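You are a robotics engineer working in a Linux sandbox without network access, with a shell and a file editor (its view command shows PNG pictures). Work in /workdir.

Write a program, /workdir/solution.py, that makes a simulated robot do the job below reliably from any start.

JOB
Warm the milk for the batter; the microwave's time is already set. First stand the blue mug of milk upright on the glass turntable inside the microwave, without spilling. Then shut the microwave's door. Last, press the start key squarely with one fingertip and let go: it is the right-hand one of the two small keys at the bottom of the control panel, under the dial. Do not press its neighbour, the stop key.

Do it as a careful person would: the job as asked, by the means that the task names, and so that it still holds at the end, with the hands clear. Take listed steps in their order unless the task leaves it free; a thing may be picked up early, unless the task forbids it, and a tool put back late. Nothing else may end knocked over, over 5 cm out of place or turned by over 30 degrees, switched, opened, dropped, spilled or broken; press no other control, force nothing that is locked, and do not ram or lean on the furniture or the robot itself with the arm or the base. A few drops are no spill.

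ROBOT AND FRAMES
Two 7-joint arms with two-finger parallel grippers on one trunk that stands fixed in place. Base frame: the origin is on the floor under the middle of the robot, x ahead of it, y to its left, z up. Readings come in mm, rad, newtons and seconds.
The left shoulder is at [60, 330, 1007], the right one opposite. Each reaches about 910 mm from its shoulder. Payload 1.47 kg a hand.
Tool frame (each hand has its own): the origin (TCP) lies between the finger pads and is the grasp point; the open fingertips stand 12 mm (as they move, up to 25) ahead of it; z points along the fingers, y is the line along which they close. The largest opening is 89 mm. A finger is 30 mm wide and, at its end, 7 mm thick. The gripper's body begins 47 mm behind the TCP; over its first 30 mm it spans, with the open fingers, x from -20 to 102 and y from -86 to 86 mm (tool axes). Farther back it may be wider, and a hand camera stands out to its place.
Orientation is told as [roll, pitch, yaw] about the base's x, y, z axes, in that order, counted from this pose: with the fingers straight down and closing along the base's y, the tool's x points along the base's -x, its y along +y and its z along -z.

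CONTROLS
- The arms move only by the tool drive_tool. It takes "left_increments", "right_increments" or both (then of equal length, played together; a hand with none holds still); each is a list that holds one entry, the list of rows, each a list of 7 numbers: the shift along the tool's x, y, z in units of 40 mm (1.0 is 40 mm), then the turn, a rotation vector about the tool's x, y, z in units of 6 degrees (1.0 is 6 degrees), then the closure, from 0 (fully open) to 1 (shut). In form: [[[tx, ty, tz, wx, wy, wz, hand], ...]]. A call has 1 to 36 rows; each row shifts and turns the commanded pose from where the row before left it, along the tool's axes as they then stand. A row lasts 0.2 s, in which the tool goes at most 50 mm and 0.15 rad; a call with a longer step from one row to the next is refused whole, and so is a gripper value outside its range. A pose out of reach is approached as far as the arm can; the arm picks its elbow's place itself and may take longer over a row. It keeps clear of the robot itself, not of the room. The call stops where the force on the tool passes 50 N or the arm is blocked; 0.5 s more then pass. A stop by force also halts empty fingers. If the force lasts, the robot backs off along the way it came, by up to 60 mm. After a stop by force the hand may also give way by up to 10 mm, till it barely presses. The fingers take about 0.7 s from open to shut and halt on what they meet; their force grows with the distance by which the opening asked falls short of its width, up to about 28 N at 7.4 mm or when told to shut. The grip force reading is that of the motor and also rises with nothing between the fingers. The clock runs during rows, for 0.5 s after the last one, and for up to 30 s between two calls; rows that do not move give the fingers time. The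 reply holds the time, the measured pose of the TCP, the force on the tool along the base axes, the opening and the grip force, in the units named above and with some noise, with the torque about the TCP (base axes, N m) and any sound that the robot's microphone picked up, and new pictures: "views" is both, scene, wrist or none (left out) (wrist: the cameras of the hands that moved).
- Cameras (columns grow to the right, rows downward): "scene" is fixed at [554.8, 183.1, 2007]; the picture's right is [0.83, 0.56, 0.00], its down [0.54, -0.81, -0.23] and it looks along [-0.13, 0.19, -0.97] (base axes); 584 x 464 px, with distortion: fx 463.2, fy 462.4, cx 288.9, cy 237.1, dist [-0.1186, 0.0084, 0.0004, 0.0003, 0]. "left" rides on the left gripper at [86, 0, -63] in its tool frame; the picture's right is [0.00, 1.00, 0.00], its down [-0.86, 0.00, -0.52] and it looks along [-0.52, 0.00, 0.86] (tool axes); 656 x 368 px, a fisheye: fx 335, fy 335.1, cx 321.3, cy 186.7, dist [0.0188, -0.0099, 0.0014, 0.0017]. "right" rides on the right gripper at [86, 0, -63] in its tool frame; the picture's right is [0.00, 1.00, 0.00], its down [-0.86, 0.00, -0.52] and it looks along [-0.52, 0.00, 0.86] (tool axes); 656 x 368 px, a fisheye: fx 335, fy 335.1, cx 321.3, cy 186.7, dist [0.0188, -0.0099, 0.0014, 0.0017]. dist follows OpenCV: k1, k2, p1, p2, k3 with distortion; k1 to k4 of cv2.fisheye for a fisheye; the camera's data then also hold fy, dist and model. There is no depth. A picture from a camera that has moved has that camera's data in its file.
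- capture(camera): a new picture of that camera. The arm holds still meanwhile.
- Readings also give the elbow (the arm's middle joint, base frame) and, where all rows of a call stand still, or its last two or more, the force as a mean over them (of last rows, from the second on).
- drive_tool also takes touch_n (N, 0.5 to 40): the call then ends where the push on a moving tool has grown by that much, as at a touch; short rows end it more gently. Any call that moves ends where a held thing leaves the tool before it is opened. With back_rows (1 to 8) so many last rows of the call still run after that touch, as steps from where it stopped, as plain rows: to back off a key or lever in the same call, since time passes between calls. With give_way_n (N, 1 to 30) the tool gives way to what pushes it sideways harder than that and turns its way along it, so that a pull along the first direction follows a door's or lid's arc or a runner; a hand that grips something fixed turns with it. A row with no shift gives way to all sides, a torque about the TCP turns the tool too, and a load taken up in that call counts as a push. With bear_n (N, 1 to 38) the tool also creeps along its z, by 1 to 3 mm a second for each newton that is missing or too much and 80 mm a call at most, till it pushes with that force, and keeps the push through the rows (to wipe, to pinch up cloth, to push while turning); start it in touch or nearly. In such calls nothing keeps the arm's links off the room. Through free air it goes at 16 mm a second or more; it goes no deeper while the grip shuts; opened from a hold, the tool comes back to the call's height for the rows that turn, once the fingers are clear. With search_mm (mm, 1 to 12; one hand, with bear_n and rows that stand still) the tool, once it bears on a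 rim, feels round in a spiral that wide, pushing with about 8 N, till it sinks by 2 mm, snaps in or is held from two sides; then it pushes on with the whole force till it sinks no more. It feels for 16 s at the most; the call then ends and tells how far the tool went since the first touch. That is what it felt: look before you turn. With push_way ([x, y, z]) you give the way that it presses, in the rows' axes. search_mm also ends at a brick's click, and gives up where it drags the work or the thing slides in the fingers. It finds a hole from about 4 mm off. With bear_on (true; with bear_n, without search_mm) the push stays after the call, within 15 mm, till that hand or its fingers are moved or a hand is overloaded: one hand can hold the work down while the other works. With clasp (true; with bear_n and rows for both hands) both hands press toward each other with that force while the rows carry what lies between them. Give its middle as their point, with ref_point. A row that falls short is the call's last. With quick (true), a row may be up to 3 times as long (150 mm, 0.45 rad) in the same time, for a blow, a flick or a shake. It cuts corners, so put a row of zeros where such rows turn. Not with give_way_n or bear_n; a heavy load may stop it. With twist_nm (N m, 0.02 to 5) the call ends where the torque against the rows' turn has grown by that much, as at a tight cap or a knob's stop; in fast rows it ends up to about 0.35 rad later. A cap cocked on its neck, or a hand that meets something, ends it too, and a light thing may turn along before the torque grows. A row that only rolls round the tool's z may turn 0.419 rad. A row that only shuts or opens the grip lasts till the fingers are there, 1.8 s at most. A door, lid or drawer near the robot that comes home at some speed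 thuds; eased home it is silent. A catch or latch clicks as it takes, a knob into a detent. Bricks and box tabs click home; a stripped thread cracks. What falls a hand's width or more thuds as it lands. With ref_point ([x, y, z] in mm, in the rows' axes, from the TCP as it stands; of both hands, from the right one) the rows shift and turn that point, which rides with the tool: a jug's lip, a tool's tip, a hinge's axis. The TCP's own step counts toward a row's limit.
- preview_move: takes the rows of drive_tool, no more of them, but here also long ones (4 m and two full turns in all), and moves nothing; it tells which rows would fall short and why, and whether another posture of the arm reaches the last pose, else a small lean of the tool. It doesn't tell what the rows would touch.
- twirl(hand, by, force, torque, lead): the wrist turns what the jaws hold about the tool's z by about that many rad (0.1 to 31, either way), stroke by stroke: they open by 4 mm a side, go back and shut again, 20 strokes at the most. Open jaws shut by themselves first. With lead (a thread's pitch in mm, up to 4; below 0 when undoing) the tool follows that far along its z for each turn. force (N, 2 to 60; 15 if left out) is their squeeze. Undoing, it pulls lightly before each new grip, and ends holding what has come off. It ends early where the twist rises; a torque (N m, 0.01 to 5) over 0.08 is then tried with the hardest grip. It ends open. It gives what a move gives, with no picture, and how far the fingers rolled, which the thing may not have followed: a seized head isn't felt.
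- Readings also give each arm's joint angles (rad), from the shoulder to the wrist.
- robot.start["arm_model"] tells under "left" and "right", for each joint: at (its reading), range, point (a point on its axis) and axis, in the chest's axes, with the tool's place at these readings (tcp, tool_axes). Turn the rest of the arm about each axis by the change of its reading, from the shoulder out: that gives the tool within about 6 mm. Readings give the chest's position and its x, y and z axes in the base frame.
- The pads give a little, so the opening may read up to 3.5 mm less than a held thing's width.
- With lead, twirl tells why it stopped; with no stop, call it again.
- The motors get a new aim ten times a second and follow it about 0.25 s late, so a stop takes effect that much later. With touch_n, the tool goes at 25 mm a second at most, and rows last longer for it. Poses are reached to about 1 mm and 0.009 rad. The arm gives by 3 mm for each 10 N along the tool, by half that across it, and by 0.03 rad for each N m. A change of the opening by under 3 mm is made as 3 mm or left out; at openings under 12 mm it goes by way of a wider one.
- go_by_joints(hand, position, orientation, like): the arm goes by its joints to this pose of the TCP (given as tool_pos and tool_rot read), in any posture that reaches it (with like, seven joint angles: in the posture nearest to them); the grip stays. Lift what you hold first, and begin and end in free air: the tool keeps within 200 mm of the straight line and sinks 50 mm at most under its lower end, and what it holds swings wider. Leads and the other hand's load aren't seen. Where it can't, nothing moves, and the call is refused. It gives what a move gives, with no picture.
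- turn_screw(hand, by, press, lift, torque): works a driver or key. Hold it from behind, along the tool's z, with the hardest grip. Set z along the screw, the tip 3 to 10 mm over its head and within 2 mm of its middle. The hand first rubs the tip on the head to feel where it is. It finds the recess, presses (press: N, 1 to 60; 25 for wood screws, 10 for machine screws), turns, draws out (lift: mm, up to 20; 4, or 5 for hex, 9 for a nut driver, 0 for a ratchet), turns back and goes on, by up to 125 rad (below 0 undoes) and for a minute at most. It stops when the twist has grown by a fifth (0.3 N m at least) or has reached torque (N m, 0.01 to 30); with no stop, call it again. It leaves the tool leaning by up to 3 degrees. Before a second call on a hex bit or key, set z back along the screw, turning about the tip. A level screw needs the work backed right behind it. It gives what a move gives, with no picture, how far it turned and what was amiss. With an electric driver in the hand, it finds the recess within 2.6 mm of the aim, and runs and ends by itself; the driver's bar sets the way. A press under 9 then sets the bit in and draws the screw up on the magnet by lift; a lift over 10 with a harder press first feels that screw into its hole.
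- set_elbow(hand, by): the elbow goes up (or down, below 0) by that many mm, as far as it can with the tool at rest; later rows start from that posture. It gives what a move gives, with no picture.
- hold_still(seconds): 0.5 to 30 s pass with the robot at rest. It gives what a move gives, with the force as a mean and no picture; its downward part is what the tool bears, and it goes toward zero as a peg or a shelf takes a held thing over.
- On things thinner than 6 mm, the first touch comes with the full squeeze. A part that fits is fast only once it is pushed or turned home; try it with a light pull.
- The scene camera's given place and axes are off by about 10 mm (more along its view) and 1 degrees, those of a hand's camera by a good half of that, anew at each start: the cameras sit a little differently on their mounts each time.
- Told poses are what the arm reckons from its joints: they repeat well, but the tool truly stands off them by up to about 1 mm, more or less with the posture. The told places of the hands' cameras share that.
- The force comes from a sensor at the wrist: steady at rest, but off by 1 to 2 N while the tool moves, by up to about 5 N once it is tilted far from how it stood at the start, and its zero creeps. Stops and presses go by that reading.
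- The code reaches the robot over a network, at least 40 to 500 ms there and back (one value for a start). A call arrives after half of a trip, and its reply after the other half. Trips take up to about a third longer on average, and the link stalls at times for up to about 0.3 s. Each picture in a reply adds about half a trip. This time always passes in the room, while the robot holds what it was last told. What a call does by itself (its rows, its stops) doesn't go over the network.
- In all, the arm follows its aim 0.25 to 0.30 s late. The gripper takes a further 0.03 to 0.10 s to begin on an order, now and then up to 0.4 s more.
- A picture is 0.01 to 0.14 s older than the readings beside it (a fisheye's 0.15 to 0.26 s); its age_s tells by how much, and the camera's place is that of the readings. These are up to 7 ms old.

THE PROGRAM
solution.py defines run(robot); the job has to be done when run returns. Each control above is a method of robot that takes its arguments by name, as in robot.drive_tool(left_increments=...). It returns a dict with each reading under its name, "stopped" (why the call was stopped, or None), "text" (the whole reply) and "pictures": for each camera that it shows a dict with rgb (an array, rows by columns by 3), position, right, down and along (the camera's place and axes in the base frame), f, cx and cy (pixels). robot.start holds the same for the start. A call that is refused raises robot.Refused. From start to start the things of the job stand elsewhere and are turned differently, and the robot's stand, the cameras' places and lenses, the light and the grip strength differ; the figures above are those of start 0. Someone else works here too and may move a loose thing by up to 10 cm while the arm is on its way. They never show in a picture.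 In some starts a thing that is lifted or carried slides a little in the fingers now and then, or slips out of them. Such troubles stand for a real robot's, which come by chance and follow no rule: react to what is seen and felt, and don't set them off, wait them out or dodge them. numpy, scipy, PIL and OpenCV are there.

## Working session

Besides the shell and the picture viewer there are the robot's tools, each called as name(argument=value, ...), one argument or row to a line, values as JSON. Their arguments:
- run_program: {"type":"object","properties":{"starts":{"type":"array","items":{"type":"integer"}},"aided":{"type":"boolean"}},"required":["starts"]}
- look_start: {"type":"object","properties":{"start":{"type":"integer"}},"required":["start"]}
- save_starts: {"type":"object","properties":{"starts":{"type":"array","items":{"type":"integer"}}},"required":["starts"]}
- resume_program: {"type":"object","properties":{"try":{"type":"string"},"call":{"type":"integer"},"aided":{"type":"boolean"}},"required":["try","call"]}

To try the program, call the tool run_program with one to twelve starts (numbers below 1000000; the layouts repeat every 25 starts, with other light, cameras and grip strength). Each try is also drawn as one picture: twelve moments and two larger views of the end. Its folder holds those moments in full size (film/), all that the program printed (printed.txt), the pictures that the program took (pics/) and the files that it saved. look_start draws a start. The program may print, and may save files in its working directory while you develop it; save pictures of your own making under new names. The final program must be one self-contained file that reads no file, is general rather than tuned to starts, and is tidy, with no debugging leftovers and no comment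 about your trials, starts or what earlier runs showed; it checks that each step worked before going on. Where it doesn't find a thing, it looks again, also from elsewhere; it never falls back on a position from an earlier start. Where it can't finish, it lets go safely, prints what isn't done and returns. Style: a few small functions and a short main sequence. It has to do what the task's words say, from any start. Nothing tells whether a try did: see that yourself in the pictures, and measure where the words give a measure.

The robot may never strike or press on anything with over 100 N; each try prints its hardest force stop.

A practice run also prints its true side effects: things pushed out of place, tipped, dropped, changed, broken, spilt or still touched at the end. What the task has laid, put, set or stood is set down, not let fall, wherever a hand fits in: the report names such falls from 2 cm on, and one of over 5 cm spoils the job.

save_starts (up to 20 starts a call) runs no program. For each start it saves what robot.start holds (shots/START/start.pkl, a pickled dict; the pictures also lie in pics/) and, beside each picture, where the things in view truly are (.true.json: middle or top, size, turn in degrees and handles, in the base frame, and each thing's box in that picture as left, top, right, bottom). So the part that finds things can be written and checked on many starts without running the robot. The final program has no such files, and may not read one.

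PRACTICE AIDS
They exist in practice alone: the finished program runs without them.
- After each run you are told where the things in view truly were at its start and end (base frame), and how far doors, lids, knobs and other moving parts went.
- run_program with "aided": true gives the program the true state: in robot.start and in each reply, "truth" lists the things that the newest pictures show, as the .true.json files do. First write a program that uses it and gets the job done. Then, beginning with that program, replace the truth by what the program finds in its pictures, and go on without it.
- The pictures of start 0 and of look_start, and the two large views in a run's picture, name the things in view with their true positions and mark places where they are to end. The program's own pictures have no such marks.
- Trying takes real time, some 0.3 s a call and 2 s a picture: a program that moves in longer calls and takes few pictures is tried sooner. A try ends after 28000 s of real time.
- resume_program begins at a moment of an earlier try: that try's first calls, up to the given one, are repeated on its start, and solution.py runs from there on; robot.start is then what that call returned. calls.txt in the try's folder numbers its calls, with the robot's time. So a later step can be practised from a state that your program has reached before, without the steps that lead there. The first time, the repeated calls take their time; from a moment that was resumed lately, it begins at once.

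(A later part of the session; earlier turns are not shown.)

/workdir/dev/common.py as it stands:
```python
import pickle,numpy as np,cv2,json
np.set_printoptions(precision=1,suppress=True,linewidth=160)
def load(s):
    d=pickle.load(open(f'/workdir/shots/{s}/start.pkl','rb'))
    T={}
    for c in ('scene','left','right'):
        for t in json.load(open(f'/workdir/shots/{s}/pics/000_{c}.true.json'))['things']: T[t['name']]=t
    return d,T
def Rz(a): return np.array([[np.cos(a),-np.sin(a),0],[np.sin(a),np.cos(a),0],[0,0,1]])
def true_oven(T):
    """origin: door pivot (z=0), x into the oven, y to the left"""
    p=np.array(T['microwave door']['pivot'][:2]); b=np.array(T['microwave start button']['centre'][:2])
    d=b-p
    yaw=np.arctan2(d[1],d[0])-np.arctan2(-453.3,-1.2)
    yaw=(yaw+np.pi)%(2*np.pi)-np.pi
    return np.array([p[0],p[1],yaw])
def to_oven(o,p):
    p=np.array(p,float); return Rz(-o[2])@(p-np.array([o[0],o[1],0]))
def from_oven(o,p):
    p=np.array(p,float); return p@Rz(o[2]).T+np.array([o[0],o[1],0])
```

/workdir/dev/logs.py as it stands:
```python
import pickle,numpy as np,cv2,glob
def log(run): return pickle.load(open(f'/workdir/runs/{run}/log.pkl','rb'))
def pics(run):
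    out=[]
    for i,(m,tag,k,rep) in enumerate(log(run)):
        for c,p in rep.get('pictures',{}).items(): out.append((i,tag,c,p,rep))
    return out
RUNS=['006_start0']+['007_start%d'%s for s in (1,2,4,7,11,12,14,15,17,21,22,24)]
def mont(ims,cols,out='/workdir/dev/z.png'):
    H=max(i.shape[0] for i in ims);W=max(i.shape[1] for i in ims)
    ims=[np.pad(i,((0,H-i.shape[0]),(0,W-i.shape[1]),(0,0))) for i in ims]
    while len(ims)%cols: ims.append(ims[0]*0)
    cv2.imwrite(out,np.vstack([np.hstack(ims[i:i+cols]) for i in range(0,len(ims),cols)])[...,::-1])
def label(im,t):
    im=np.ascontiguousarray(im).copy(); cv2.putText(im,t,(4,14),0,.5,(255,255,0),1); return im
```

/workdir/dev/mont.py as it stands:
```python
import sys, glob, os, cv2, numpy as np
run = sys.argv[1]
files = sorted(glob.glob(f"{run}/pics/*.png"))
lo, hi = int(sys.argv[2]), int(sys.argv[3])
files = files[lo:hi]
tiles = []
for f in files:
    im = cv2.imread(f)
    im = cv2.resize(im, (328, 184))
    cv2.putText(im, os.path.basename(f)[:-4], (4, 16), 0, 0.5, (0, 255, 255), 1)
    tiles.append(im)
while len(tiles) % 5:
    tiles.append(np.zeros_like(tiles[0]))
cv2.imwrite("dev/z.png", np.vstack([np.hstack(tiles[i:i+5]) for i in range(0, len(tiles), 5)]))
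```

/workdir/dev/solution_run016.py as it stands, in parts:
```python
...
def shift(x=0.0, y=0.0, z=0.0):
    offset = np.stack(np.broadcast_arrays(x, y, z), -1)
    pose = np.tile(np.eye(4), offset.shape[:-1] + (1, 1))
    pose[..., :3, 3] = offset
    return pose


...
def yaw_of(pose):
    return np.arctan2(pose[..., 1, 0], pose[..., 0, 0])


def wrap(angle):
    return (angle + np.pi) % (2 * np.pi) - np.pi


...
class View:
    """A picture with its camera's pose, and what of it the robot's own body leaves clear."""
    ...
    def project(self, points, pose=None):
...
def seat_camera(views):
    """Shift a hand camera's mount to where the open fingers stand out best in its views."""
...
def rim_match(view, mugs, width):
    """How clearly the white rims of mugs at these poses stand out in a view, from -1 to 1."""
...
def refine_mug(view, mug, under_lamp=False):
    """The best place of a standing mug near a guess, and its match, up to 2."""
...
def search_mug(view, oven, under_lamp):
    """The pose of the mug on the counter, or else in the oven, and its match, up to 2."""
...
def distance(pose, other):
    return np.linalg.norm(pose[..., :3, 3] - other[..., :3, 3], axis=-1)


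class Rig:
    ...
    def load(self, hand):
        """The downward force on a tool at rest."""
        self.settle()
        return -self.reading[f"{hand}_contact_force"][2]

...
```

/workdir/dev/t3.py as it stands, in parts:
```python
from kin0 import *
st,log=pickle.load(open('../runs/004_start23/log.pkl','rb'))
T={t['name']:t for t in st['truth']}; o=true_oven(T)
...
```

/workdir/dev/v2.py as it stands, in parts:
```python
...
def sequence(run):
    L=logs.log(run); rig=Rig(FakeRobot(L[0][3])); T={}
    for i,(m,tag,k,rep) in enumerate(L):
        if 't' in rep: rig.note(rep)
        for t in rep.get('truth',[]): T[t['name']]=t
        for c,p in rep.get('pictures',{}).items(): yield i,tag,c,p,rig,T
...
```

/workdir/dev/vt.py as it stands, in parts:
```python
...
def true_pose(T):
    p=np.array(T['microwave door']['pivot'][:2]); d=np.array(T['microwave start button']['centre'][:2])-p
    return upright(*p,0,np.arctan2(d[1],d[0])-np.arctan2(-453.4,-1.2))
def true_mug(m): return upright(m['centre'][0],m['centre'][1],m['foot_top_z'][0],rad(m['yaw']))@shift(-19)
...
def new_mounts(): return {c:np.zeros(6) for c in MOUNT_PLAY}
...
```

```bash
cd /workdir && cat src/10_model.py src/20_plan.py
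```

```text
"""Stand the mug of milk on the microwave's turntable, shut the door and press the start key.

The microwave, its door and the mug are found by matching solid models to the pictures. Each step
draws many possible tool paths, follows them with a model of either arm and runs the roomiest one.

Lengths are in mm, angles in rad, poses are 4 x 4 matrices. The oven's frame has its origin on the
floor under the door's hinge, x into the oven and y to the left.
"""
from contextlib import suppress
from dataclasses import dataclass

import cv2
import numpy as np
from scipy.ndimage import map_coordinates
from scipy.optimize import least_squares
from scipy.spatial.transform import Rotation

RNG = np.random.default_rng(0)
rad = np.radians


class Failed(Exception):
    """A step could not be done."""


# ---------------------------------------------------------------- poses and solids

def shift(x=0.0, y=0.0, z=0.0):
    offset = np.stack(np.broadcast_arrays(x, y, z), -1)
    pose = np.tile(np.eye(4), offset.shape[:-1] + (1, 1))
    pose[..., :3, 3] = offset
    return pose


def turn(axis, angle):
    i, j = {"x": (1, 2), "y": (2, 0), "z": (0, 1)}[axis]
    pose = np.tile(np.eye(4), np.shape(angle) + (1, 1))
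    pose[..., i, i] = pose[..., j, j] = np.cos(angle)
    pose[..., j, i], pose[..., i, j] = np.sin(angle), -np.sin(angle)
    return pose


def upright(x, y, z, yaw):
    return shift(x, y, z) @ turn("z", yaw)


def yaw_of(pose):
    return np.arctan2(pose[..., 1, 0], pose[..., 0, 0])


def wrap(angle):
    return (angle + np.pi) % (2 * np.pi) - np.pi


def apply(pose, points):
    return points @ np.swapaxes(pose[..., :3, :3], -1, -2) + pose[..., None, :3, 3]


def tool_pose(position, heading, pitch, roll=0.0):
    """The tool along a heading, pitched down and rolled; with no roll its camera is on top."""
    level = turn("y", np.pi / 2) @ turn("z", np.pi)
    return upright(*position, heading) @ turn("y", pitch) @ level @ turn("z", roll)


def box(x, y, z):
    """A solid as a row: middle, half sizes, yaw and the radius that rounds it seen from above."""
    spans = np.array([x, y, z], float)
    return [*spans.mean(1), *np.ptp(spans, axis=1) / 2, 0.0, 0.0]


def cylinder(x, y, z, radius):
    return [x, y, np.mean(z), 0.0, 0.0, np.ptp(z) / 2, 0.0, radius]


def placed(solids, pose):
    moved = np.tile(solids, pose.shape[:-2] + (1, 1))
    moved[..., :3] = apply(pose, solids[:, :3])
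    moved[..., 6] += yaw_of(pose)[..., None]
    return moved


def joined(*groups):
    batch = np.broadcast_shapes(*(g.shape[:-2] for g in groups))
    return np.concatenate([np.broadcast_to(g, batch + g.shape[-2:]) for g in groups], -2)


def gaps(centres, radii, solids):
    """The gap between every ball and every solid, shaped (..., balls, solids)."""
    solids = np.moveaxis(solids.astype(np.float32)[..., None, :, :], -1, 0)
    x, y, z = np.moveaxis(centres.astype(np.float32)[..., None, :], -1, 0)
    x, y, cos, sin = x - solids[0], y - solids[1], np.cos(solids[6]), np.sin(solids[6])

    def corner(a, b):
        outside = np.sqrt(np.maximum(a, 0) ** 2 + np.maximum(b, 0) ** 2)
        return outside + np.minimum(np.maximum(a, b), 0)

    flat = corner(abs(cos * x + sin * y) - solids[3], abs(cos * y - sin * x) - solids[4])
    return corner(flat - solids[7], abs(z - solids[2]) - solids[5]) - radii[:, None]


def ball_gaps(centres, radii, other_centres, other_radii):
    squares = ((centres ** 2).sum(-1)[..., None] + (other_centres ** 2).sum(-1)[..., None, :]
               - 2 * centres @ np.swapaxes(other_centres, -1, -2))
    return np.sqrt(np.maximum(squares, 0)) - radii[:, None] - other_radii


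def balls(capsules):
    """Rows of x, y, z and radius that fill capsules given as (one end, other end, radius)."""
    rows = []
    for a, b, radius in capsules:
        count = int(np.ceil(np.linalg.norm(np.subtract(a, b)) / max(radius, 11))) + 1
        rows += [[*centre, radius] for centre in np.linspace(a, b, count)]
    return np.array(rows)


# ---------------------------------------------------------------- the kitchen and the mug

COUNTER_Z, COUNTER_EDGE = 910.0, -137.0
TURNTABLE = np.array([195.0, -195.0, 962.0])
START_KEY = np.array([-3.0, -453.5, 959.0])
DOOR_TOP, DOOR_WIDTH = 1196.0, 373.0
MUG_RADIUS, MUG_HEIGHT = 39.0, 95.0

KITCHEN = np.array([
    box((1, 385), (-486, -377), (924, 1198)),            # control panel
    box((-3, 1), (-470, -393), (950, 968)),              # keys
    box((-22, 1), (-452, -411), (1047, 1087)),           # dial
    box((31, 385), (-377, -363), (924, 1198)),           # right wall of the cavity
    box((31, 385), (-27, 1), (924, 1198)),               # left wall
    box((31, 385), (-377, 1), (1172, 1198)),             # roof
    box((31, 385), (-377, 1), (910, 950)),               # floor
    box((355, 385), (-377, 1), (924, 1198)),             # back
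    cylinder(*TURNTABLE[:2], (950, TURNTABLE[2]), 151),
    box((COUNTER_EDGE, 500), (-2000, 20), (0, COUNTER_Z)),
    box((-180, 0), (-2000, 20), (0, 865)),               # handles of the cupboards
    box((-2000, 500), (295, 600), (0, 2500)),            # side wall
    box((440, 800), (-2000, 600), (0, 2500)),            # back wall
    box((13, 365), (-850, -595), (910, 950)),            # mixer: foot, bowl, head
    cylinder(118, -723, (950, 1101), 102),
    box((15, 420), (-800, -655), (1101, 1262)),
    box((80, 440), (-1150, -820), (910, 1200)),          # bowl's handle and paper towel
])
DOOR = np.array([
    box((0, 28), (-DOOR_WIDTH, 0), (925, DOOR_TOP)),
    box((-46, 0), (-357, -337), (960, 1162)),            # handle
])
MUG = np.array([
    cylinder(0, 0, (0, MUG_HEIGHT), MUG_RADIUS),
    box((MUG_RADIUS, 77), (-7, 7), (20, 87)),            # handle
])
MUG_BALLS = balls([((0, 0, 45), (0, 0, 60), MUG_RADIUS), ((66, 0, 45), (66, 0, 74), 11)])


def door_pose(oven, angle):
    return oven @ turn("z", -np.asarray(angle))


# ---------------------------------------------------------------- the robot's body

SIDE = {"left": -1, "right": 1}
OTHER = {"left": "right", "right": "left"}
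SHOULDER = {"left": shift(60, 330, 1007), "right": shift(60, -330, 1007)}
JOINT_OFFSETS = [shift(), shift(), shift(0, 0, 293), shift(52.5), shift(-77.5, 0, 342.5),
                 shift(), shift(-76, 0, 97)]
FLANGE_TO_TOOL = upright(0, 0, 149.8, np.pi)
CAMERA_MOUNT = shift(86, 0, -63) @ turn("y", rad(-31.2))      # looks along its z, x is up
JOINT_LOW = np.array([-2.85, -1.3, -2.85, 0.6, -2.85, -1.57, -2.85])
JOINT_HIGH = np.array([2.85, 1.85, 2.85, 3.07, 2.85, 2.5, 2.85])
OPEN_GAP, FINGER_THICKNESS = 89.0, 7.5
TRUNK = np.array([
    box((-145, 165), (-475, 475), (600, 742)),           # platform
    cylinder(-100, 0, (742, 1400), 40),                  # mast
    box((-170, 70), (-125, 125), (1370, 1600)),          # head
])
LINK_BALLS = [balls(capsules) for capsules in (          # of the right arm; the left one mirrors it
    [((0, 0, -180), (0, 0, 0), 45), ((15, 15, 0), (15, -15, 0), 54), ((-15, 15, 0), (-15, -15, 0), 54),
     ((0, 60, 0), (0, 60, 0), 52)],
    [((0, 68, 40), (0, 68, 125), 41), ((0, 34, 128), (0, 0, 130), 44), ((0, 0, 170), (0, 0, 170), 42)],
    [((0, 0, -90), (52, 40, 0), 44), ((52, 5, 0), (52, -65, 0), 42)],
    [((-26, -70, 23), (-77, -66, 68), 40), ((-77, -33, 69), (-77, 0, 70), 42),
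     ((-77, 0, 110), (-77, 0, 190), 42)],
    [((0, -15, -120), (0, -58, -65), 34), ((0, -56, -30), (0, -54, 0), 37), ((0, -18, 0), (0, 20, 0), 40)],
    [((-38, 6, 0), (-76, 0, 0), 41), ((-76, 0, 35), (-76, 0, 75), 40)],
)]
LINK_OF_BALL = np.concatenate([[link] * len(rows) for link, rows in enumerate(LINK_BALLS)])
LINK_RADII = np.concatenate(LINK_BALLS)[:, 3]


def fingertip_reach(gap):
    return 25 - 13 * (gap / OPEN_GAP) ** 2


def finger_balls(gap):
    y, tip = (gap + FINGER_THICKNESS) / 2, fingertip_reach(gap)
    return balls([((x, side * y, tip - 4), (x, side * y, tip - 34), 4)
                  for side in (1, -1) for x in (-11, 0, 11)])


def palm_balls(gap):
    """The hand without its fingers: knuckles, body, camera on its stalk and the box opposite."""
    y, tip = gap / 2, fingertip_reach(gap)
    capsules = [((0, -32, -67), (0, 32, -67), 20), ((0, -24, -95), (0, 24, -95), 29),
                ((0, -16, -132), (0, 16, -132), 38), ((88, 0, -68), (88, 0, -68), 21),
                ((70, 0, -85), (40, 0, -112), 9)]
    for side in (1, -1):
        capsules += [((0, side * (y + 11), tip - 46), (0, side * (y + 30), tip - 73), 12),
                     ((0, side * (y / 2 + 12), tip - 58), (0, side * (y / 2 + 12), tip - 58), 10),
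                     ((-44, side * 10, -97), (-44, side * 10, -123), 16)]
    return balls(capsules)


def hand_balls(gap):
    return np.vstack([finger_balls(gap), palm_balls(gap)])


def link_poses(hand, q):
    """The poses of the seven links and the tool, shaped (..., 8, 4, 4)."""
    pose, poses = SHOULDER[hand], []
    for i, offset in enumerate(JOINT_OFFSETS):
        joint = turn("y", q[..., i]) if i % 2 else turn("z", SIDE[hand] * q[..., i])
        pose = pose @ offset @ joint
        poses.append(pose)
    return np.stack(poses + [pose @ FLANGE_TO_TOOL], -3)


def tool_at(hand, q):
    return link_poses(hand, q)[..., 7, :, :]


def link_centres(hand, poses):
    return np.concatenate([apply(poses[..., link, :, :], rows[:, :3] * [1, SIDE[hand], 1])
                           for link, rows in enumerate(LINK_BALLS)], -2)


def arm_balls(hand, q, gap=OPEN_GAP):
    """The centres and radii of the balls that fill an arm with its hand."""
    poses, rows = link_poses(hand, q), hand_balls(gap)
    centres = np.concatenate([link_centres(hand, poses), apply(poses[..., 7, :, :], rows[:, :3])], -2)
    return centres, np.r_[LINK_RADII, rows[:, 3]]


def step_toward(hand, q, goal):
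    """One least-motion step of the joints toward a tool pose, and how far off the tool was."""
    lever = 300.0
    poses = link_poses(hand, q)
    tool = poses[:, 7]
    axes = np.stack([poses[:, i, :3, 1] if i % 2 else SIDE[hand] * poses[:, i, :3, 2]
                     for i in range(7)], 1)
    arms = (tool[:, None, :3, 3] - poses[:, :7, :3, 3]) / lever
    rates = np.concatenate([np.cross(axes, arms), axes], 2)
    twist = Rotation.from_matrix(goal[:, :3, :3] @ np.swapaxes(tool[:, :3, :3], 1, 2)).as_rotvec()
    error = np.hstack([(goal[:, :3, 3] - tool[:, :3, 3]) / lever, twist])
    damped = np.swapaxes(rates, 1, 2) @ rates + 1e-4 * np.eye(6)
    step = (rates @ np.linalg.solve(damped, error[..., None]))[..., 0]
    step /= np.maximum(1, abs(step).max(1, keepdims=True) / 0.4)
    return q + step, np.linalg.norm(error, axis=1) * lever


def follow(hand, q, paths):
    """Joint angles along tool paths (paths, steps, 4, 4) and the numbers of those that work."""
    alive, track = np.arange(len(q)), np.zeros(paths.shape[:2] + (7,))
    for i in range(paths.shape[1]):
        before = q
        for _ in range(3):
            q, miss = step_toward(hand, q, paths[alive, i])
        inside = ((q > JOINT_LOW) & (q < JOINT_HIGH)).all(1)
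        works = inside & (miss < 2) & (abs(q - before).max(1) < 0.3)
        alive, q = alive[works], q[works]
        track[alive, i] = q
        if not len(alive):
            break
    return track[alive], alive


def postures(hand, goals, near):
    """For each tool pose a posture that tries to reach it, from a random guess or from near."""
    q = RNG.uniform(JOINT_LOW * [0.6, 0.6, 0.6, 1, 1, 1, 1], JOINT_HIGH * [0.6, 0.6, 0.6, 1, 1, 1, 1],
                    (len(goals), 7))
    q[::3] = near + RNG.normal(0, 0.2, q[::3].shape)
    for _ in range(22):
        q = step_toward(hand, np.clip(q, JOINT_LOW + 0.05, JOINT_HIGH - 0.05), goals)[0]
    return q


# ---------------------------------------------------------------- planning

LIFT = 12.0            # how high the mug is carried over what lies under it
RISE = 22.0            # how high it passes over the turntable's edge
STAND_OFF = 90.0       # how far before the mug a grasp begins
KEY_STAND_OFF = 25.0
SHOULDER_DOUBT = 2.0   # a shoulder cannot make way: whatever may just clear it is given a try


@dataclass
class World:
    """What is known of the room and of the arms' postures."""
    oven: np.ndarray
    door: float
    mug: np.ndarray
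    q: dict
    rest: dict
    fixtures: np.ndarray
    views: list
    mounts: dict

    def solids(self):
        """All that stands still: the kitchen (panel and keys first), the trunk, the scene camera."""
        return joined(placed(KITCHEN, self.oven), self.fixtures)

    def all_solids(self):
        mug = [] if self.mug is None else [placed(MUG, self.mug)]
        return joined(self.solids(), placed(DOOR, door_pose(self.oven, self.door)), *mug)


@dataclass
class Options:
    """Tool paths (paths, steps, 4, 4) to choose from, with what a choice has to mind."""
    paths: np.ndarray
    costs: np.ndarray
    gap: float
    movers: np.ndarray     # the door and the mug at each step, as (paths, steps, solids, 8)
    touched: list          # what the fingers are meant to touch, counted through movers and solids


@dataclass
class Plan:
    hand: str
    start: np.ndarray
    path: np.ndarray
    index: int
    cost: float


def crowding(gap, least, scale):
    """A cost that grows as a gap narrows and is infinite under the least one."""
    return np.where(gap < least, np.inf, np.exp(-(np.maximum(gap, least) - least) / scale))


def arm_room(hand, q, gap, solids, other_q):
    """The narrowest gap of an arm's links to the solids, and of the arm to the robot itself."""
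    centres, radii = arm_balls(hand, q, gap)
    rank = np.r_[LINK_OF_BALL, np.full(len(radii) - len(LINK_RADII), 7)]
    room = gaps(centres[..., rank < 7, :], LINK_RADII, solids).min(-1)
    room = np.where(room.min(-1) > -SHOULDER_DOUBT, room[..., LINK_OF_BALL > 0].min(-1), 0)
    bulky = radii > 10
    centres, radii, rank = centres[..., bulky, :], radii[bulky], rank[bulky]
    others = arm_balls(OTHER[hand], other_q)
    to_other = ball_gaps(centres, radii, others[0][others[1] > 10], others[1][others[1] > 10])
    to_self = ball_gaps(centres, radii, centres, radii)[..., rank[:, None] - rank >= 3]
    return room, np.minimum(to_other.min((-1, -2)) - 25, to_self.min(-1) + 10)


def hand_cost(world, options, index):
    """How crowded the hand is along one of the paths."""
    path, fingers, palm = options.paths[index], finger_balls(options.gap), palm_balls(options.gap)
    solids = joined(options.movers[index], world.solids())
    finger_room = gaps(apply(path, fingers[:, :3]), fingers[:, 3], solids).min((0, 1))
    finger_room[options.touched] = np.inf
    palm_room = gaps(apply(path, palm[:, :3]), palm[:, 3], solids).min((0, 1))
    return crowding(np.minimum(finger_room, palm_room), 4, 6).sum()


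def arm_cost(world, hand, track, options, index):
    """How crowded and how near its joints' limits the arm is along one of the paths."""
    solids = joined(options.movers[index], world.solids())
    room, self_room = arm_room(hand, track, options.gap, solids, world.rest[OTHER[hand]])
    leeway = np.minimum(track - JOINT_LOW, JOINT_HIGH - track).min()
    return (2 * crowding(room.min(), 12, 15) + crowding(self_room.min(), 20, 15)
            + 2 * np.exp(-leeway / 0.13))


def choose(world, options, tries=2500, shortlist=150):
    """The best of the options with the hand and the posture to begin it in, or None."""
    costs = np.array([cost + hand_cost(world, options, i) if np.isfinite(cost) else cost
                      for i, cost in enumerate(options.costs)])
    best = None
    for hand in SIDE:
        wrists = apply(options.paths, np.array([[0, 0, -247.0]]))[..., 0, :]
        reach = np.linalg.norm(wrists - SHOULDER[hand][:3, 3], axis=-1).max(1)
        usable = np.flatnonzero(np.isfinite(costs) & (reach < 720))
        if not len(usable):
            continue
        picks = np.resize(usable, tries)
        starts = postures(hand, options.paths[picks, 0], world.q[hand])
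        tracks, alive = follow(hand, starts, options.paths[picks])
        picks = picks[alive]
        travel = (0.06 * np.linalg.norm(tracks[:, 0] - world.q[hand], axis=1)
                  + 0.12 * np.linalg.norm(world.rest[OTHER[hand]] - world.q[OTHER[hand]]))
        lower_bounds = costs[picks] + travel
        checked = 0
        for k in np.argsort(lower_bounds):
            if best and (lower_bounds[k] > best.cost or checked > shortlist):
                break
            cost = lower_bounds[k] + arm_cost(world, hand, tracks[k], options, picks[k])
            checked += np.isfinite(cost)
            if cost < (best.cost if best else np.inf):
                best = Plan(hand, tracks[k, 0], options.paths[picks[k]], picks[k], cost)
    return best


def still_fits(world, hand, options, index):
    """Whether one of the paths can be followed from the posture that the arm is really in."""
    tracks, alive = follow(hand, world.q[hand][None], options.paths[[index]])
    return len(alive) > 0 and np.isfinite(options.costs[index] + hand_cost(world, options, index)
                                          + arm_cost(world, hand, tracks[0], options, index))


def through(waypoints, steps):
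    """Rows of numbers that pass through the waypoints, in so many steps from each to the next."""
    points = [np.stack(np.broadcast_arrays(*point), -1) for point in waypoints]
    points = np.broadcast_arrays(*points)
    legs = [np.linspace(a, b, n + 1)[1:] for a, b, n in zip(points, points[1:], steps)]
    return np.moveaxis(np.concatenate([points[0][None]] + legs), 0, -2)


CARRY_STEPS = [3, 1, 2, 14, 3, 8, 1, 3, 7]
GRASP, LIFTED, IN_LANE, IN_FRONT, RISEN, HOVER, RELEASE = np.cumsum(CARRY_STEPS)[:7]


def grip_pose(way):
    """The tool over the foot of the mug, with x along the tool's heading."""
    return tool_pose((-way["back"], 0, MUG_HEIGHT - way["depth"]), 0, way["pitch"], way["roll"])


def draw_grasps(world, count, highest_pitch):
    """Random grasps round the mug's body in which the hand misses the handle and the room."""
    draw = lambda low, high: RNG.uniform(low, high, 12 * count)
    pitch = np.minimum(draw(rad(2), highest_pitch), np.pi / 2)
    steep = pitch > rad(65)
    way = dict(pitch=pitch, roll=np.pi * steep * (draw(0, 1) < 0.5), back=draw(0, 6) * np.cos(pitch),
               depth=np.where(pitch < rad(25), draw(28, 42), draw(18, 28)),
               heading=rad(draw(-90, 90)) * np.where(steep, 2, 1))
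    tools = upright(*world.mug[:3, 3], yaw_of(world.oven) + way["heading"]) @ grip_pose(way)
    rows = hand_balls(OPEN_GAP)
    room = np.concatenate([gaps(apply(some, rows[:, :3]), rows[:, 3], world.all_solids()).min((1, 2))
                           for some in np.array_split(tools, 12)])
    return {name: values[room > 4][:count] for name, values in way.items()}


def draw_insertions(world, count):
    """Ways to take the mug with a near level hand and stand it on the turntable."""
    way = draw_grasps(world, count, rad(24))
    draw = lambda low, high: RNG.uniform(low, high, len(way["pitch"]))
    short, aside = 75 * draw(0, 1) ** 2, draw(-15, 15)
    return dict(way, last_heading=rad(draw(-30, 35)), lane=draw(-98, -65), slant=draw(-50, 30),
                x=TURNTABLE[0] - short, y=TURNTABLE[1] + aside, z=TURNTABLE[2] + 0 * short,
                cost=(np.hypot(short, aside) / 45) ** 2)


def draw_regrasps(world, count):
    """Ways to set the mug down nearer to the oven's mouth, its handle turned toward the oven."""
    way = draw_grasps(world, count, rad(105))
    draw = lambda low, high: RNG.uniform(low, high, len(way["pitch"]))
    mug = np.linalg.inv(world.oven) @ world.mug
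    swing = wrap(rad(draw(-40, 40)) - yaw_of(mug)) * np.minimum(draw(0.2, 1.6), 1)
    y = np.where(draw(0, 1) < 0.5, draw(-300, -170), mug[1, 3] + draw(0, 1) * (-240 - mug[1, 3]))
    askew = np.maximum(abs(wrap(yaw_of(mug) + swing)) - rad(20), 0)
    return dict(way, last_heading=way["heading"] + swing, lane=draw(-98, -65), slant=0 * y,
                x=draw(-90, -50), y=y, z=COUNTER_Z + 0 * y, cost=(askew / rad(35)) ** 2 + abs(y + 230) / 150)


def carry_options(world, way):
    """The tool's paths for such ways: approach, carry the mug low along the counter, leave."""
    mug = np.linalg.inv(world.oven) @ world.mug
    (x, y, z), first, last = mug[:3, 3], way["heading"], way["last_heading"]
    goal_x, goal_y, goal_z, lane = way["x"], way["y"], way["z"], way["lane"]
    front_y, inside = goal_y + way["slant"], goal_z > COUNTER_Z
    front_x = np.where(inside, lane, goal_x)
    spots = through([
        (x, y, z, first, STAND_OFF), (x, y, z, first, 0), (x, y, z + LIFT, first, 0),
        (lane, y, z + LIFT, first, 0), (lane, front_y, COUNTER_Z + LIFT, last, 0),
        (front_x, front_y, goal_z + np.where(inside, RISE, LIFT), last, 0),
        (goal_x, goal_y, goal_z + LIFT, last, 0),
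        (goal_x, goal_y, goal_z, last, 0), (goal_x, goal_y, goal_z, last, STAND_OFF * (1 - 0.4 * inside)),
        (front_x + 60 * inside, front_y, goal_z + 10, last, STAND_OFF),
    ], CARRY_STEPS)
    foot = world.oven @ upright(*np.moveaxis(spots[..., :4], -1, 0))
    paths = foot @ grip_pose(way)[:, None] @ shift(z=-spots[..., 4])
    mugs = foot @ turn("z", yaw_of(mug) - first)[:, None]
    mugs[:, RELEASE:] = mugs[:, RELEASE, None]
    door = placed(DOOR, door_pose(world.oven, world.door))
    carried = apply(mugs[:, LIFTED + 1:RELEASE], MUG_BALLS[:, :3])
    room = np.array([gaps(centres, MUG_BALLS[:, 3], joined(world.solids(), door)).min()
                     for centres in carried])
    costs = way["cost"] + crowding(room, 5, 5)
    return Options(paths, costs, OPEN_GAP, joined(placed(MUG, mugs), door), [0])


def door_options(world, last_angle, count):
    """Ways to swing the door to an angle with the shut fingers on its outer face."""
    draw = lambda low, high: RNG.uniform(low, high, count)
    first_angle = world.door
    if last_angle > 0:
        radius, height = draw(170, 320), draw(1160, 1176)
        pitch, roll = rad(draw(10, 90)), rad(90) * RNG.integers(-2, 3, count)
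        first = rad(draw(-150, 120))
        last = first + draw(0, 1) * (first_angle - last_angle)
    else:
        radius, height = draw(250, 305), draw(1100, 1176)
        pitch, roll = rad(draw(0, 35)), rad(90) * RNG.integers(-1, 2, count)
        last = rad(draw(-35, 30))
        first = last - draw(0, 1) * first_angle
    spots = through([(first_angle, first, 50), (first_angle, first, 0), (last_angle, last, 0),
                     (last_angle, last, 55)], [2, 20, 2])
    angle, heading, away = np.moveaxis(spots, -1, 0)
    tools = tool_pose((0, -radius[:, None], height[:, None]), heading + angle, pitch[:, None], roll[:, None])
    tools = tools @ shift(z=-fingertip_reach(0))
    fingers = finger_balls(0)
    centres = apply(tools, fingers[:, :3])
    foremost = np.where(centres[..., 2] < DOOR_TOP, centres[..., 0] + fingers[:, 3], -np.inf).max(-1)
    doors = door_pose(world.oven, angle)
    paths = doors @ shift(-foremost - away) @ tools
    costs = (320 - radius) / 300
    return Options(paths, costs, 0.0, joined(placed(DOOR, doors), placed(MUG, world.mug)), [0])


KEY_STEPS = [9, 3]


def pressing_point(tools):
    """The point of one open fingertip to set on a key's middle: near its foremost corner."""
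    tip = np.array([(x, -y - OPEN_GAP / 2, fingertip_reach(OPEN_GAP))
                    for x in (-11, 11) for y in (1, FINGER_THICKNESS - 1)])
    corners = apply(tools, tip)
    weights = 0.1 + np.exp(2 * (corners[..., :1] - corners[..., :1].max(1, keepdims=True)))
    middle = (corners * weights).sum(1) / weights.sum(1)
    return np.c_[corners[..., 0].max(1), middle[:, 1:]]


def key_options(world, count):
    """Ways from a view of the clock to the start key, met head on by one finger of the open hand.

    The hand is rolled, so that it clears the counter and its other finger passes beside the oven.
    """
    draw = lambda low, high: RNG.uniform(low, high, count)
    leaning = draw(0, 1)
    heading, pitch = rad(draw(-14, 14) * leaning), rad(4 + draw(0, 12) * leaning)
    roll = rad(draw(-50, -22))
    x, y, z = (START_KEY - pressing_point(tool_pose((0, 0, 0), heading, pitch, roll))).T
    at_clock = (draw(-190, -110), draw(-470, -400), draw(1140, 1190), heading, pitch, roll * draw(0, 0.5))
    spots = through([at_clock, (x - KEY_STAND_OFF, y, z, heading, pitch, roll),
                     (x, y, z, heading, pitch, roll)], KEY_STEPS)
    spots = np.moveaxis(spots, -1, 0)
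    paths = world.oven @ tool_pose(spots[:3], *spots[3:])
    movers = placed(DOOR, door_pose(world.oven, np.zeros(paths.shape[:2])))
    panel_and_keys = [len(DOOR), len(DOOR) + 1]
    return Options(paths, (heading ** 2 + pitch ** 2) / rad(7) ** 2, OPEN_GAP, movers, panel_and_keys)


def view_options(world, target, how_far, elevation, count, heading=0.0):
    """Poses from which a hand's camera sees a point of the oven's frame, near the view asked for."""
    off = RNG.normal(0, 1, (3, count))
    how_far = how_far * np.exp(0.17 * off[0])
    heading, elevation = heading + rad(22) * off[1], elevation + rad(10) * off[2]
    eye = tool_pose(target, heading, elevation) @ shift(z=-how_far) @ turn("y", rad(-6))
    paths = (world.oven @ eye @ np.linalg.inv(CAMERA_MOUNT))[:, None]
    rows = hand_balls(OPEN_GAP)
    room = gaps(apply(paths[:, 0], rows[:, :3]), rows[:, 3], world.all_solids()).min((1, 2))
    sight = apply(world.oven @ eye, np.linspace((0, 0, 0), (0, 0, 0.8), 20) * how_far[:, None, None])
    sight_room = gaps(sight, np.zeros(20), world.all_solids()).min((1, 2))
    costs = (off ** 2).sum(0) / 3 + crowding(room, 45, 20) + crowding(sight_room, 15, 30)
    movers = world.all_solids()[len(world.solids()):]
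    return Options(paths, costs, OPEN_GAP, np.tile(movers, (count, 1, 1, 1)), [])


def room_for_door(world, hand, q):
    """The narrowest gap between an arm in this posture and the door on its way shut."""
    swing = placed(DOOR, door_pose(world.oven, np.linspace(0, world.door, 80))).reshape(-1, 8)
    return gaps(*arm_balls(hand, q), swing).min()


def rest_posture(world, hand):
    """A posture with the arm folded up and back, out of the other arm's and the door's way."""
    q = np.tile([0.0, -0.9, 0.0, 1.7, 0.0, -0.5, 0.0], (105, 1))
    q[:, 0], q[:, 6] = np.linspace(-2.6, 2.6, len(q)), np.clip(world.q[hand][6], -1.2, 1.2)
    centres, radii = arm_balls(hand, q)
    room = gaps(centres, radii, world.all_solids()).min((1, 2))
    swing_room = np.array([room_for_door(world, hand, posture) for posture in q])
    return q[np.argmax(np.minimum(room, 70) + 10 * np.clip(swing_room, -10, 40) - 4 * abs(q[:, 0] + 0.3))]


def free_room(world, hand, q, gap):
    """The narrowest gap round an arm that moves freely, for each posture."""
    solids, rows = world.all_solids(), hand_balls(gap)
    room, self_room = arm_room(hand, q, gap, solids, world.q[OTHER[hand]])
    hand_room = gaps(apply(tool_at(hand, q), rows[:, :3]), rows[:, 3], solids).min((-1, -2))
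    return np.minimum(np.minimum(room, self_room), hand_room)


def find_route(world, hand, goal, gap, margin=35.0):
    """Postures from the present one to the goal with free straight ways between them, or None."""
    ends = np.array([world.q[hand], goal])
    end_room = free_room(world, hand, ends, gap) - 3

    def is_free(a, b):
        q = np.linspace(a, b, int(abs(b - a).max() / 0.04) + 2)
        from_ends = abs(q[:, None] - ends).max(2)
        needed = np.minimum((end_room + 40 * np.maximum(from_ends - 0.1, 0)).min(1), margin)
        return all((free_room(world, hand, q[k::4], gap) >= needed[k::4]).all() for k in (0, 2, 1, 3)
                   if k < len(q))

    trees, route = [[[ends[0]]], [[ends[1]]]], None
    for attempt in range(1500):
        grown, other = trees[attempt % 2], trees[1 - attempt % 2]
        nearest = lambda tree, q: min(tree, key=lambda branch: ((branch[-1] - q) ** 2).sum())
        if attempt:
            aim = np.clip(ends[RNG.integers(2)] + RNG.normal(0, RNG.uniform(0.2, 1.5), 7),
                          JOINT_LOW, JOINT_HIGH)
            branch = nearest(grown, aim)
            new = branch[-1] + (aim - branch[-1]) / max(1, abs(aim - branch[-1]).max() / 0.7)
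            if not is_free(branch[-1], new):
                continue
            grown.append(branch + [new])
        bridge = nearest(other, grown[-1][-1])
        if is_free(grown[-1][-1], bridge[-1]):
            route = (grown[-1] + bridge[::-1])[::-1 if attempt % 2 else 1]
            break
    if route is None:
        return None
    short, at = [route[0]], 0
    while at < len(route) - 1:
        at = next(k for k in range(len(route) - 1, at, -1) if k == at + 1 or is_free(route[at], route[k]))
        short.append(route[at])
    return short
```

```bash
cd /workdir && grep -B4 -A3 "aim_at_mug False" runs/01[345]*/trace.txt | cut -c1-160; cat dev/v16.py | head -40; cat dev/vt.py | head -40
```

```text
runs/014_start1/trace.txt-37 89s inspect_mug True [-0.   1.   0.   0.3]
runs/014_start1/trace.txt-37 89s plan_carry right 3.70 {'pitch': 0.31, 'roll': 0.0, 'depth': 40.19, 'heading': 0.8, 'last_heading': 0.44, 'x': 185.6, 'y': -190.
runs/014_start1/trace.txt-43 105s see right 0.90 [ 0.7 -0.3  0.1]
runs/014_start1/trace.txt-43 105s still_fits NO
runs/014_start1/trace.txt:43 105s aim_at_mug False [-0.4  0.8  0.   0.3]
runs/014_start1/trace.txt-49 116s see right 0.91 [ 0.6 -0.5  0.1]
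runs/014_start1/trace.txt-49 116s search_mug 1.67
runs/014_start1/trace.txt-49 116s inspect_mug True [0.6 1.  0.  0.4]
--
runs/014_start24/trace.txt-47 105s inspect_mug True [ 1.3  0.7  0.  -0.2]
runs/014_start24/trace.txt-47 105s plan_carry left 2.94 {'pitch': 0.11, 'roll': 0.0, 'depth': 29.51, 'heading': -0.74, 'last_heading': 0.34, 'x': 194.5, 'y': -1
runs/014_start24/trace.txt-67 152s see left 0.71 [ 0.3 -0.7  0.3]
runs/014_start24/trace.txt-67 152s still_fits NO
runs/014_start24/trace.txt:67 152s aim_at_mug False [ 0.2  1.5  0.  -0.2]
runs/014_start24/trace.txt-81 182s see left 0.83 [ 0.2 -0.7  0.3]
runs/014_start24/trace.txt-81 182s search_mug 1.65
runs/014_start24/trace.txt-81 182s inspect_mug True [ 1.4  0.6  0.  -1.5]
--
runs/014_start3/trace.txt-77 198s see scene 0.89 [-0.1  0.6  0.2]
runs/014_start3/trace.txt-77 198s search_mug 0.99
runs/014_start3/trace.txt-77 198s search_mug 0.79
runs/014_start3/trace.txt-77 198s guess_mug True [ 11.4 -11.5   0.   16.7]
runs/014_start3/trace.txt:77 198s aim_at_mug False [ 11.4 -11.5   0.   16.7]
runs/014_start3/trace.txt-84 215s see left 0.79 [ 0.9 -0.1  0.1]
runs/014_start3/trace.txt-84 215s search_mug 1.07
runs/014_start3/trace.txt-84 215s inspect_mug False [ 11.4 -11.5   0.   16.7]
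--
runs/015_start115/trace.txt-30 63s inspect_mug True [-0.1  0.4  0.  -1.1]
runs/015_start115/trace.txt-30 63s plan_carry right 3.77 {'pitch': 0.32, 'roll': 0.0, 'depth': 40.33, 'heading': 0.74, 'last_heading': -0.06, 'x': 160.42, 'y': 
runs/015_start115/trace.txt-50 106s see right 0.91 [ 2.4 -1.5 -0.1]
runs/015_start115/trace.txt-50 106s still_fits NO
runs/015_start115/trace.txt:50 106s aim_at_mug False [ 0.7 -0.7  0.  -1.1]
runs/015_start115/trace.txt-68 142s see left 0.99 [ 2.3 -1.6 -0.1]
runs/015_start115/trace.txt-68 142s search_mug 1.56
runs/015_start115/trace.txt-68 142s inspect_mug True [0.4 1.  0.  0.1]
from v2 import *
ims=[]
for run in sys.argv[1:]:
  M=new_mounts(); V=[]; keep=None
  for i,tag,c,p,rig,T in sequence(run):
    if i==0: tr=true_pose(T)
    v=View(c,p,rig,M); v.screens=screens(tr,rad(100),true_mug(T['mug'])); V.append(v)
    if c=='scene' and i and keep is None: keep=v,p,dict(rig.q)
    if len(V)==5: break
  o,sh=fit_oven(V,tr,M,(25,14,8,5,3)); v,p,q=keep
  c=v.project(np.array([[60,330,1007.]]))[0]; K=5; W=55
  A=np.array([[K,0,-K*(c[0]-W)],[0,K,-K*(c[1]-W)]]); im=cv2.warpAffine(p['rgb'],A,(2*W*K,2*W*K),flags=cv2.INTER_CUBIC)
  a=np.linspace(0,6.28,60)
  def dots(P,col):
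    for u in v.project(P): cv2.circle(im,tuple(np.int32(A@[*u,1])),1,col,-1)
  for r,col in((50,(0,255,0)),(72,(255,0,0))): dots(np.c_[60+r*np.cos(a),330+r*np.sin(a),1007+0*a],col)
  dots(apply(door_pose(o,np.linspace(1.1,1.75,80)),np.array([[28,-373,1007.]]))[:,0],(255,255,0))
  ims.append(logs.label(im,run+' q1 %.2f q2 %.2f'%tuple(q['left'][:2])))
logs.mont(ims,3)
import sys,time
import common as C
from sol import *
DOOR_OPEN=rad(100)
import logs
np.set_printoptions(precision=1,suppress=True,linewidth=170)
class FakeRobot:
    def __init__(s,d): s.start=d
def true_pose(T):
    p=np.array(T['microwave door']['pivot'][:2]); d=np.array(T['microwave start button']['centre'][:2])-p
    return upright(*p,0,np.arctan2(d[1],d[0])-np.arctan2(-453.4,-1.2))
def true_mug(m): return upright(m['centre'][0],m['centre'][1],m['foot_top_z'][0],rad(m['yaw']))@shift(-19)
def err(true,est):
    d=np.linalg.inv(true)@est; k=apply(d,np.array([[0,-240,0.]]))[0]-[0,-240,0]
    return np.r_[k[:2],np.degrees(yaw_of(d))]
def new_mounts(): return {c:np.zeros(6) for c in MOUNT_PLAY}
def overlay(v,oven,door,rgb,extra=None):
    im=np.ascontiguousarray(rgb).copy(); im=(255*(im/255.)**.7).astype(np.uint8)
    im[v.clear<.5]=im[v.clear<.5]*[1,.7,.7]
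    solids = joined(OVEN_LOOKS, placed(DOOR[:1], door_pose(np.eye(4), door)))
    px=v.grid(1.); l=cast(v.pose[:3,3],v.rays(px),placed(solids,oven),OVEN_SHADES+[DARK]).reshape(px.shape[:2])
    e=np.zeros(im.shape[:2],bool); e[:l.shape[0]-1,:l.shape[1]-1]=(l[1:,:-1]!=l[:-1,:-1])|(l[:-1,1:]!=l[:-1,:-1]); im[e]=[0,255,0]
    return im
```

save_starts(
  starts=[2010],
)

```text
shots/2010: start.pkl, pics/000_scene.true.json, pics/000_right.true.json, pics/000_left.true.json
```

```bash
cd /workdir && cat dev/v2.py | head -30; ls runs/*/log.pkl | tr '\n' ' ' | sed 's/runs\///g; s/\/log.pkl//g'
```

```text
from vt import *
def sequence(run):
    L=logs.log(run); rig=Rig(FakeRobot(L[0][3])); T={}
    for i,(m,tag,k,rep) in enumerate(L):
        if 't' in rep: rig.note(rep)
        for t in rep.get('truth',[]): T[t['name']]=t
        for c,p in rep.get('pictures',{}).items(): yield i,tag,c,p,rig,T
if __name__=='__main__':
  for run in [logs.RUNS[int(a)] for a in sys.argv[1:]]:
    M=new_mounts(); V=[]; o=None; print(run); rims=[]
    for i,tag,c,p,rig,T in sequence(run):
        v=View(c,p,rig,M); door=rad(T['microwave door']['now']) if 'microwave door' in T else DOOR_OPEN
        if i==0:
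            V.append(v)
            if len(V)==3:
                o,d=search_oven(V); tr=true_pose(T)
                for v in V: v.screens=screens(o,d,None)
                o,sh=fit_oven(V,o,M,(25,14,8,5,3)); print('   start',err(tr,o),np.round(sh,2).tolist())
            continue
        out=''; tm=true_mug(T['mug']); v.screens=screens(o,door,tm)
        if tag in('rest','survey','mugtop','pregrasp','inside','shut','prekey'):
            V.append(v); t=time.time(); o,sh=fit_oven(V,o,M,(12,7,4,3)); out='oven %s %.2f'%(err(tr,o),sh[-1])
        if tag in('rest','mugtop','pregrasp','inside'):
            m,q=search_mug(v,o,tag=='inside') if tag!='pregrasp' else refine_mug(v,tm@shift(2,2),0); out+=' mug %s yaw %.0f q %.2f'%(m[:2,3]-tm[:2,3],np.degrees(wrap(yaw_of(m)-yaw_of(tm))),q)
        if tag in('held','lifted','front','hover') and rig.pose(c)[2,2]>-.5:
            a,b,q=slide_of(v,tm,rig.pose(c)); rims.append('%.1f/%.0f/%.2f'%(a,np.degrees(b),q))
        if out: print('  ',i,tag,c[0],out,flush=True)
    print('   rims',*rims)
004_start23 005_start23 006_start0 007_start1 007_start11 007_start12 007_start14 007_start15 007_start17 007_start2 007_start21 007_start22 007_start24 007_start4 007_start7 011_start24 012_start17 013_start0 013_start10 014_start1 014_start11 014_start12 014_start14 014_start2 014_start24 014_start3 014_start5 014_start6 014_start7 014_start8 014_start9 015_start104 015_start110 015_start113 015_start115 015_start116 015_start117 015_start118 015_start119 015_start120 015_start121 015_start123 015_start3 
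```

```bash
cd /workdir/dev && sed -n 1,30p logs.py; cat > v18.py <<'EOF'
"""collect close views of the standing mug with truth -> close.pkl"""
from v2 import *
import glob, json, pickle, os
cases=[]
for d in sorted(glob.glob('/workdir/runs/01[345]_*'))+sorted(glob.glob('/workdir/runs/00[67]_*')):
    run=os.path.basename(d); M=new_mounts(); V={'left':[],'right':[]}; mine=[]
    try:
      for i,tag,c,p,rig,T in sequence(run):
        if c=='scene' or rig.gap(c)<87 or 'mug' not in T: continue
        v=View(c,p,rig,M); V[c].append(v); tm=true_mug(T['mug'])
        dist=np.linalg.norm(v.pose[:3,3]-tm[:3,3]-[0,0,50]); px=v.project(tm[:3,3]+[0,0,50])
        if dist<420 and 150<px[0]<500 and 40<px[1]<330 and tm[2,3]<915: mine.append((run,i,v,tm,dist,true_pose(T)))
    except Exception as e: print(run,e); continue
    for c in V:
        if V[c]: seat_camera(V[c])
    for m in mine:
        m[2].warm=None; m[2].grey=m[2].grey.astype(np.float32)
    cases+=mine
T={t['name']:t for f in glob.glob('/workdir/shots/2010/pics/*.true.json') for t in (lambda j:j if isinstance(j,list) else j['things'])(json.load(open(f)))}
M=new_mounts(); V=[]
class R:
    def __init__(s,tool): s.t=tool
    def pose(s,h): return s.t
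    def gap(s,h): return 89
View.clear_of_robot=lambda s,r: cases[0][2].clear
mount=np.eye(4); mount[:3]=np.array([[0,1,0],[-0.8554,0,-0.518],[-0.518,0,0.8554],[86,0,-63]]).T
for f in sorted(glob.glob('/workdir/runs/016_start2010/pics/*_left.png')):
    n=int(os.path.basename(f)[:3])
    if not 50<n<=270: continue
    p=json.load(open(f[:-3]+'json')); p['rgb']=cv2.imread(f)[...,::-1]
    cam=np.eye(4); cam[:3]=np.column_stack([p[k] for k in('right','down','along','position')])
    v=View('left',p,R(cam@np.linalg.inv(mount)),M); V.append(v); tm=true_mug(T['mug'])
    cases.append(('016_2010',n,v,tm,np.linalg.norm(v.pose[:3,3]-tm[:3,3]-[0,0,50]),true_pose(T)))
seat_camera(V)
pickle.dump(cases,open('close.pkl','wb')); print(len(cases))
EOF
OMP_NUM_THREADS=1 python3 v18.py; ls -la close.pkl
```

```text
import pickle,numpy as np,cv2,glob
def log(run): return pickle.load(open(f'/workdir/runs/{run}/log.pkl','rb'))
def pics(run):
    out=[]
    for i,(m,tag,k,rep) in enumerate(log(run)):
        for c,p in rep.get('pictures',{}).items(): out.append((i,tag,c,p,rep))
    return out
RUNS=['006_start0']+['007_start%d'%s for s in (1,2,4,7,11,12,14,15,17,21,22,24)]
def mont(ims,cols,out='/workdir/dev/z.png'):
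    H=max(i.shape[0] for i in ims);W=max(i.shape[1] for i in ims)
    ims=[np.pad(i,((0,H-i.shape[0]),(0,W-i.shape[1]),(0,0))) for i in ims]
    while len(ims)%cols: ims.append(ims[0]*0)
    cv2.imwrite(out,np.vstack([np.hstack(ims[i:i+cols]) for i in range(0,len(ims),cols)])[...,::-1])
def label(im,t):
    im=np.ascontiguousarray(im).copy(); cv2.putText(im,t,(4,14),0,.5,(255,255,0),1); return im
167
-rw-r--r-- 1 agent agent 645239516 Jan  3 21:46 close.pkl
```

```bash
cd /workdir/dev && cat > v19.py <<'EOF'
from v2 import *
import pickle
cases=pickle.load(open('close.pkl','rb')); rng=np.random.default_rng(1)
pos=[];neg=[]
for run,i,v,tm,dist,o in cases:
    if dist>225: continue
    def fit(g):
        m,q=refine_mug(v,g); w=np.linalg.norm(v.pose[:3,3]-g[:3,3])/250
        return q,rim_match(v,m[None],w)[0],distance(m,g),distance(m,tm)
    r=fit(tm@shift(2,-2)); pos.append(r)
    if r[0]<1.35 or r[3]>3: print(run,i,'%.0f'%dist,np.round(r,2).tolist())
    for k in range(4):
        a=rng.uniform(0,6.28); d=rng.uniform(12,100); neg.append(fit(tm@shift(d*np.cos(a),d*np.sin(a)))+(d,))
pos,neg=np.array(pos),np.array(neg)
np.set_printoptions(precision=2)
print(len(pos),'pos pct',np.percentile(pos,[0,5,50,100],axis=0))
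n=neg[neg[:,2]<8]; print(len(neg),len(n)); print(n[np.argsort(-n[:,0])][:8]); print('max rim',n[:,1].max())
n=neg[neg[:,3]>5]; print(n[np.argsort(-n[:,0])][:5],n[:,1].max())
EOF
OMP_NUM_THREADS=1 python3 v19.py
```

```text
014_start14 79 188 [1.27, 0.45, 1.94, 1.44]
014_start3 75 186 [1.31, 0.49, 1.85, 1.49]
014_start7 46 198 [1.34, 0.98, 2.81, 1.24]
014_start9 40 202 [1.34, 0.99, 2.35, 0.84]
015_start117 48 183 [1.34, 0.55, 2.51, 0.64]
015_start118 86 182 [1.12, 0.31, 4.36, 1.55]
015_start119 45 200 [1.26, 1.0, 1.93, 1.2]
015_start119 84 181 [1.27, 0.48, 1.17, 1.83]
007_start1 31 201 [1.31, 1.0, 3.36, 1.94]
007_start1 44 210 [1.22, 0.89, 2.55, 2.17]
007_start2 41 216 [1.32, 0.98, 2.58, 2.06]
007_start21 69 201 [1.29, 0.99, 3.01, 1.2]
007_start21 82 211 [1.17, 0.94, 1.93, 1.88]
016_2010 71 199 [1.13, 0.93, 2.38, 0.73]
016_2010 87 198 [1.13, 0.94, 2.51, 0.65]
016_2010 102 197 [1.14, 0.94, 2.23, 0.92]
016_2010 132 195 [1.09, 0.96, 2.71, 0.5]
016_2010 154 199 [1.14, 0.93, 2.35, 0.91]
016_2010 168 197 [1.09, 0.96, 2.62, 0.77]
016_2010 181 199 [1.06, 0.94, 3.05, 0.43]
016_2010 227 194 [1.14, 0.94, 2.59, 0.59]
016_2010 257 201 [1.11, 0.94, 2.7, 0.86]
016_2010 270 201 [1.18, 0.98, 3.25, 0.47]
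76 pos pct [[1.06 0.31 0.44 0.04]
 [1.12 0.53 1.48 0.4 ]
 [1.42 0.75 2.76 1.23]
 [1.76 1.   4.66 2.75]]
304 12
[[ 0.47  0.11  6.25 54.79 50.39]
 [ 0.24  0.17  6.16 78.64 76.54]
 [ 0.2   0.06  2.61 96.74 99.33]
 [ 0.2   0.19  7.84 78.17 71.45]
 [ 0.19  0.18  2.25 49.88 52.12]
 [ 0.18  0.14  3.11 78.2  79.65]
 [ 0.15  0.21  7.49 67.99 61.32]
 [ 0.14  0.15  3.44 43.61 41.65]]
max rim 0.26282092928886414
[[ 0.96  0.12 28.7   6.28 33.4 ]
 [ 0.91  0.14 31.19  7.52 38.71]
 [ 0.89  0.08 34.49  8.33 42.08]
 [ 0.89  0.13 34.96 14.39 49.2 ]
 [ 0.87  0.11 26.96  8.11 35.07]] 0.32104095816612244
```

```bash
cd /workdir/dev && cat > v20.py <<'EOF'
from v2 import *
import pickle
cases=pickle.load(open('close.pkl','rb'))
pos=[]
for run,i,v,tm,dist,o in cases:
    el=np.degrees(np.arcsin((v.pose[2,3]-960)/dist))
    if dist<225 or dist>340 or el<38: continue
    m,q=search_mug(v,o,False); r=(q,distance(m,tm),np.degrees(wrap(yaw_of(m)-yaw_of(tm))))
    pos.append(r)
    if q<1.35 or r[1]>3 or abs(r[2])>6: print(run,i,'%.0f %.0f'%(dist,el),np.round(r,2).tolist(),flush=True)
np.set_printoptions(precision=2); print(len(pos),np.percentile(pos,[0,5,50,100],axis=0))
EOF
OMP_NUM_THREADS=1 python3 v20.py; cd ..; OMP_NUM_THREADS=1 python3 dev/mont.py runs/016_start2003 3 18
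```

```text
014_start12 28 304 54 [1.54, 3.03, 1.75]
014_start24 81 298 57 [1.64, 3.28, -0.56]
014_start7 68 292 55 [1.48, 3.02, -1.44]
014_start8 33 304 56 [1.64, 3.7, 2.53]
015_start104 0 298 68 [1.21, 1.28, -3.12]
015_start104 30 318 60 [1.6, 3.44, -0.17]
015_start117 0 298 71 [1.5, 5.36, -1.69]
015_start117 31 315 56 [1.64, 3.15, -0.76]
015_start118 28 320 55 [1.55, 4.77, -2.17]
015_start118 68 293 58 [1.61, 3.05, 0.59]
015_start119 77 291 53 [1.46, 3.59, -2.14]
007_start1 57 303 59 [1.5, 3.33, -2.18]
007_start15 0 322 71 [1.18, 2.08, -0.76]
007_start15 17 305 56 [1.52, 4.4, 2.23]
007_start2 22 321 58 [1.57, 3.72, -1.84]
007_start4 0 285 76 [0.55, 365.98, 69.55]
81 [[  0.55   0.18  -4.19]
 [  1.45   1.    -2.45]
 [  1.61   2.11  -0.3 ]
 [  1.78 365.98  69.55]]/workdir/dev/v20.py:6: RuntimeWarning: invalid value encountered in arcsin
  el=np.degrees(np.arcsin((v.pose[2,3]-960)/dist))
```

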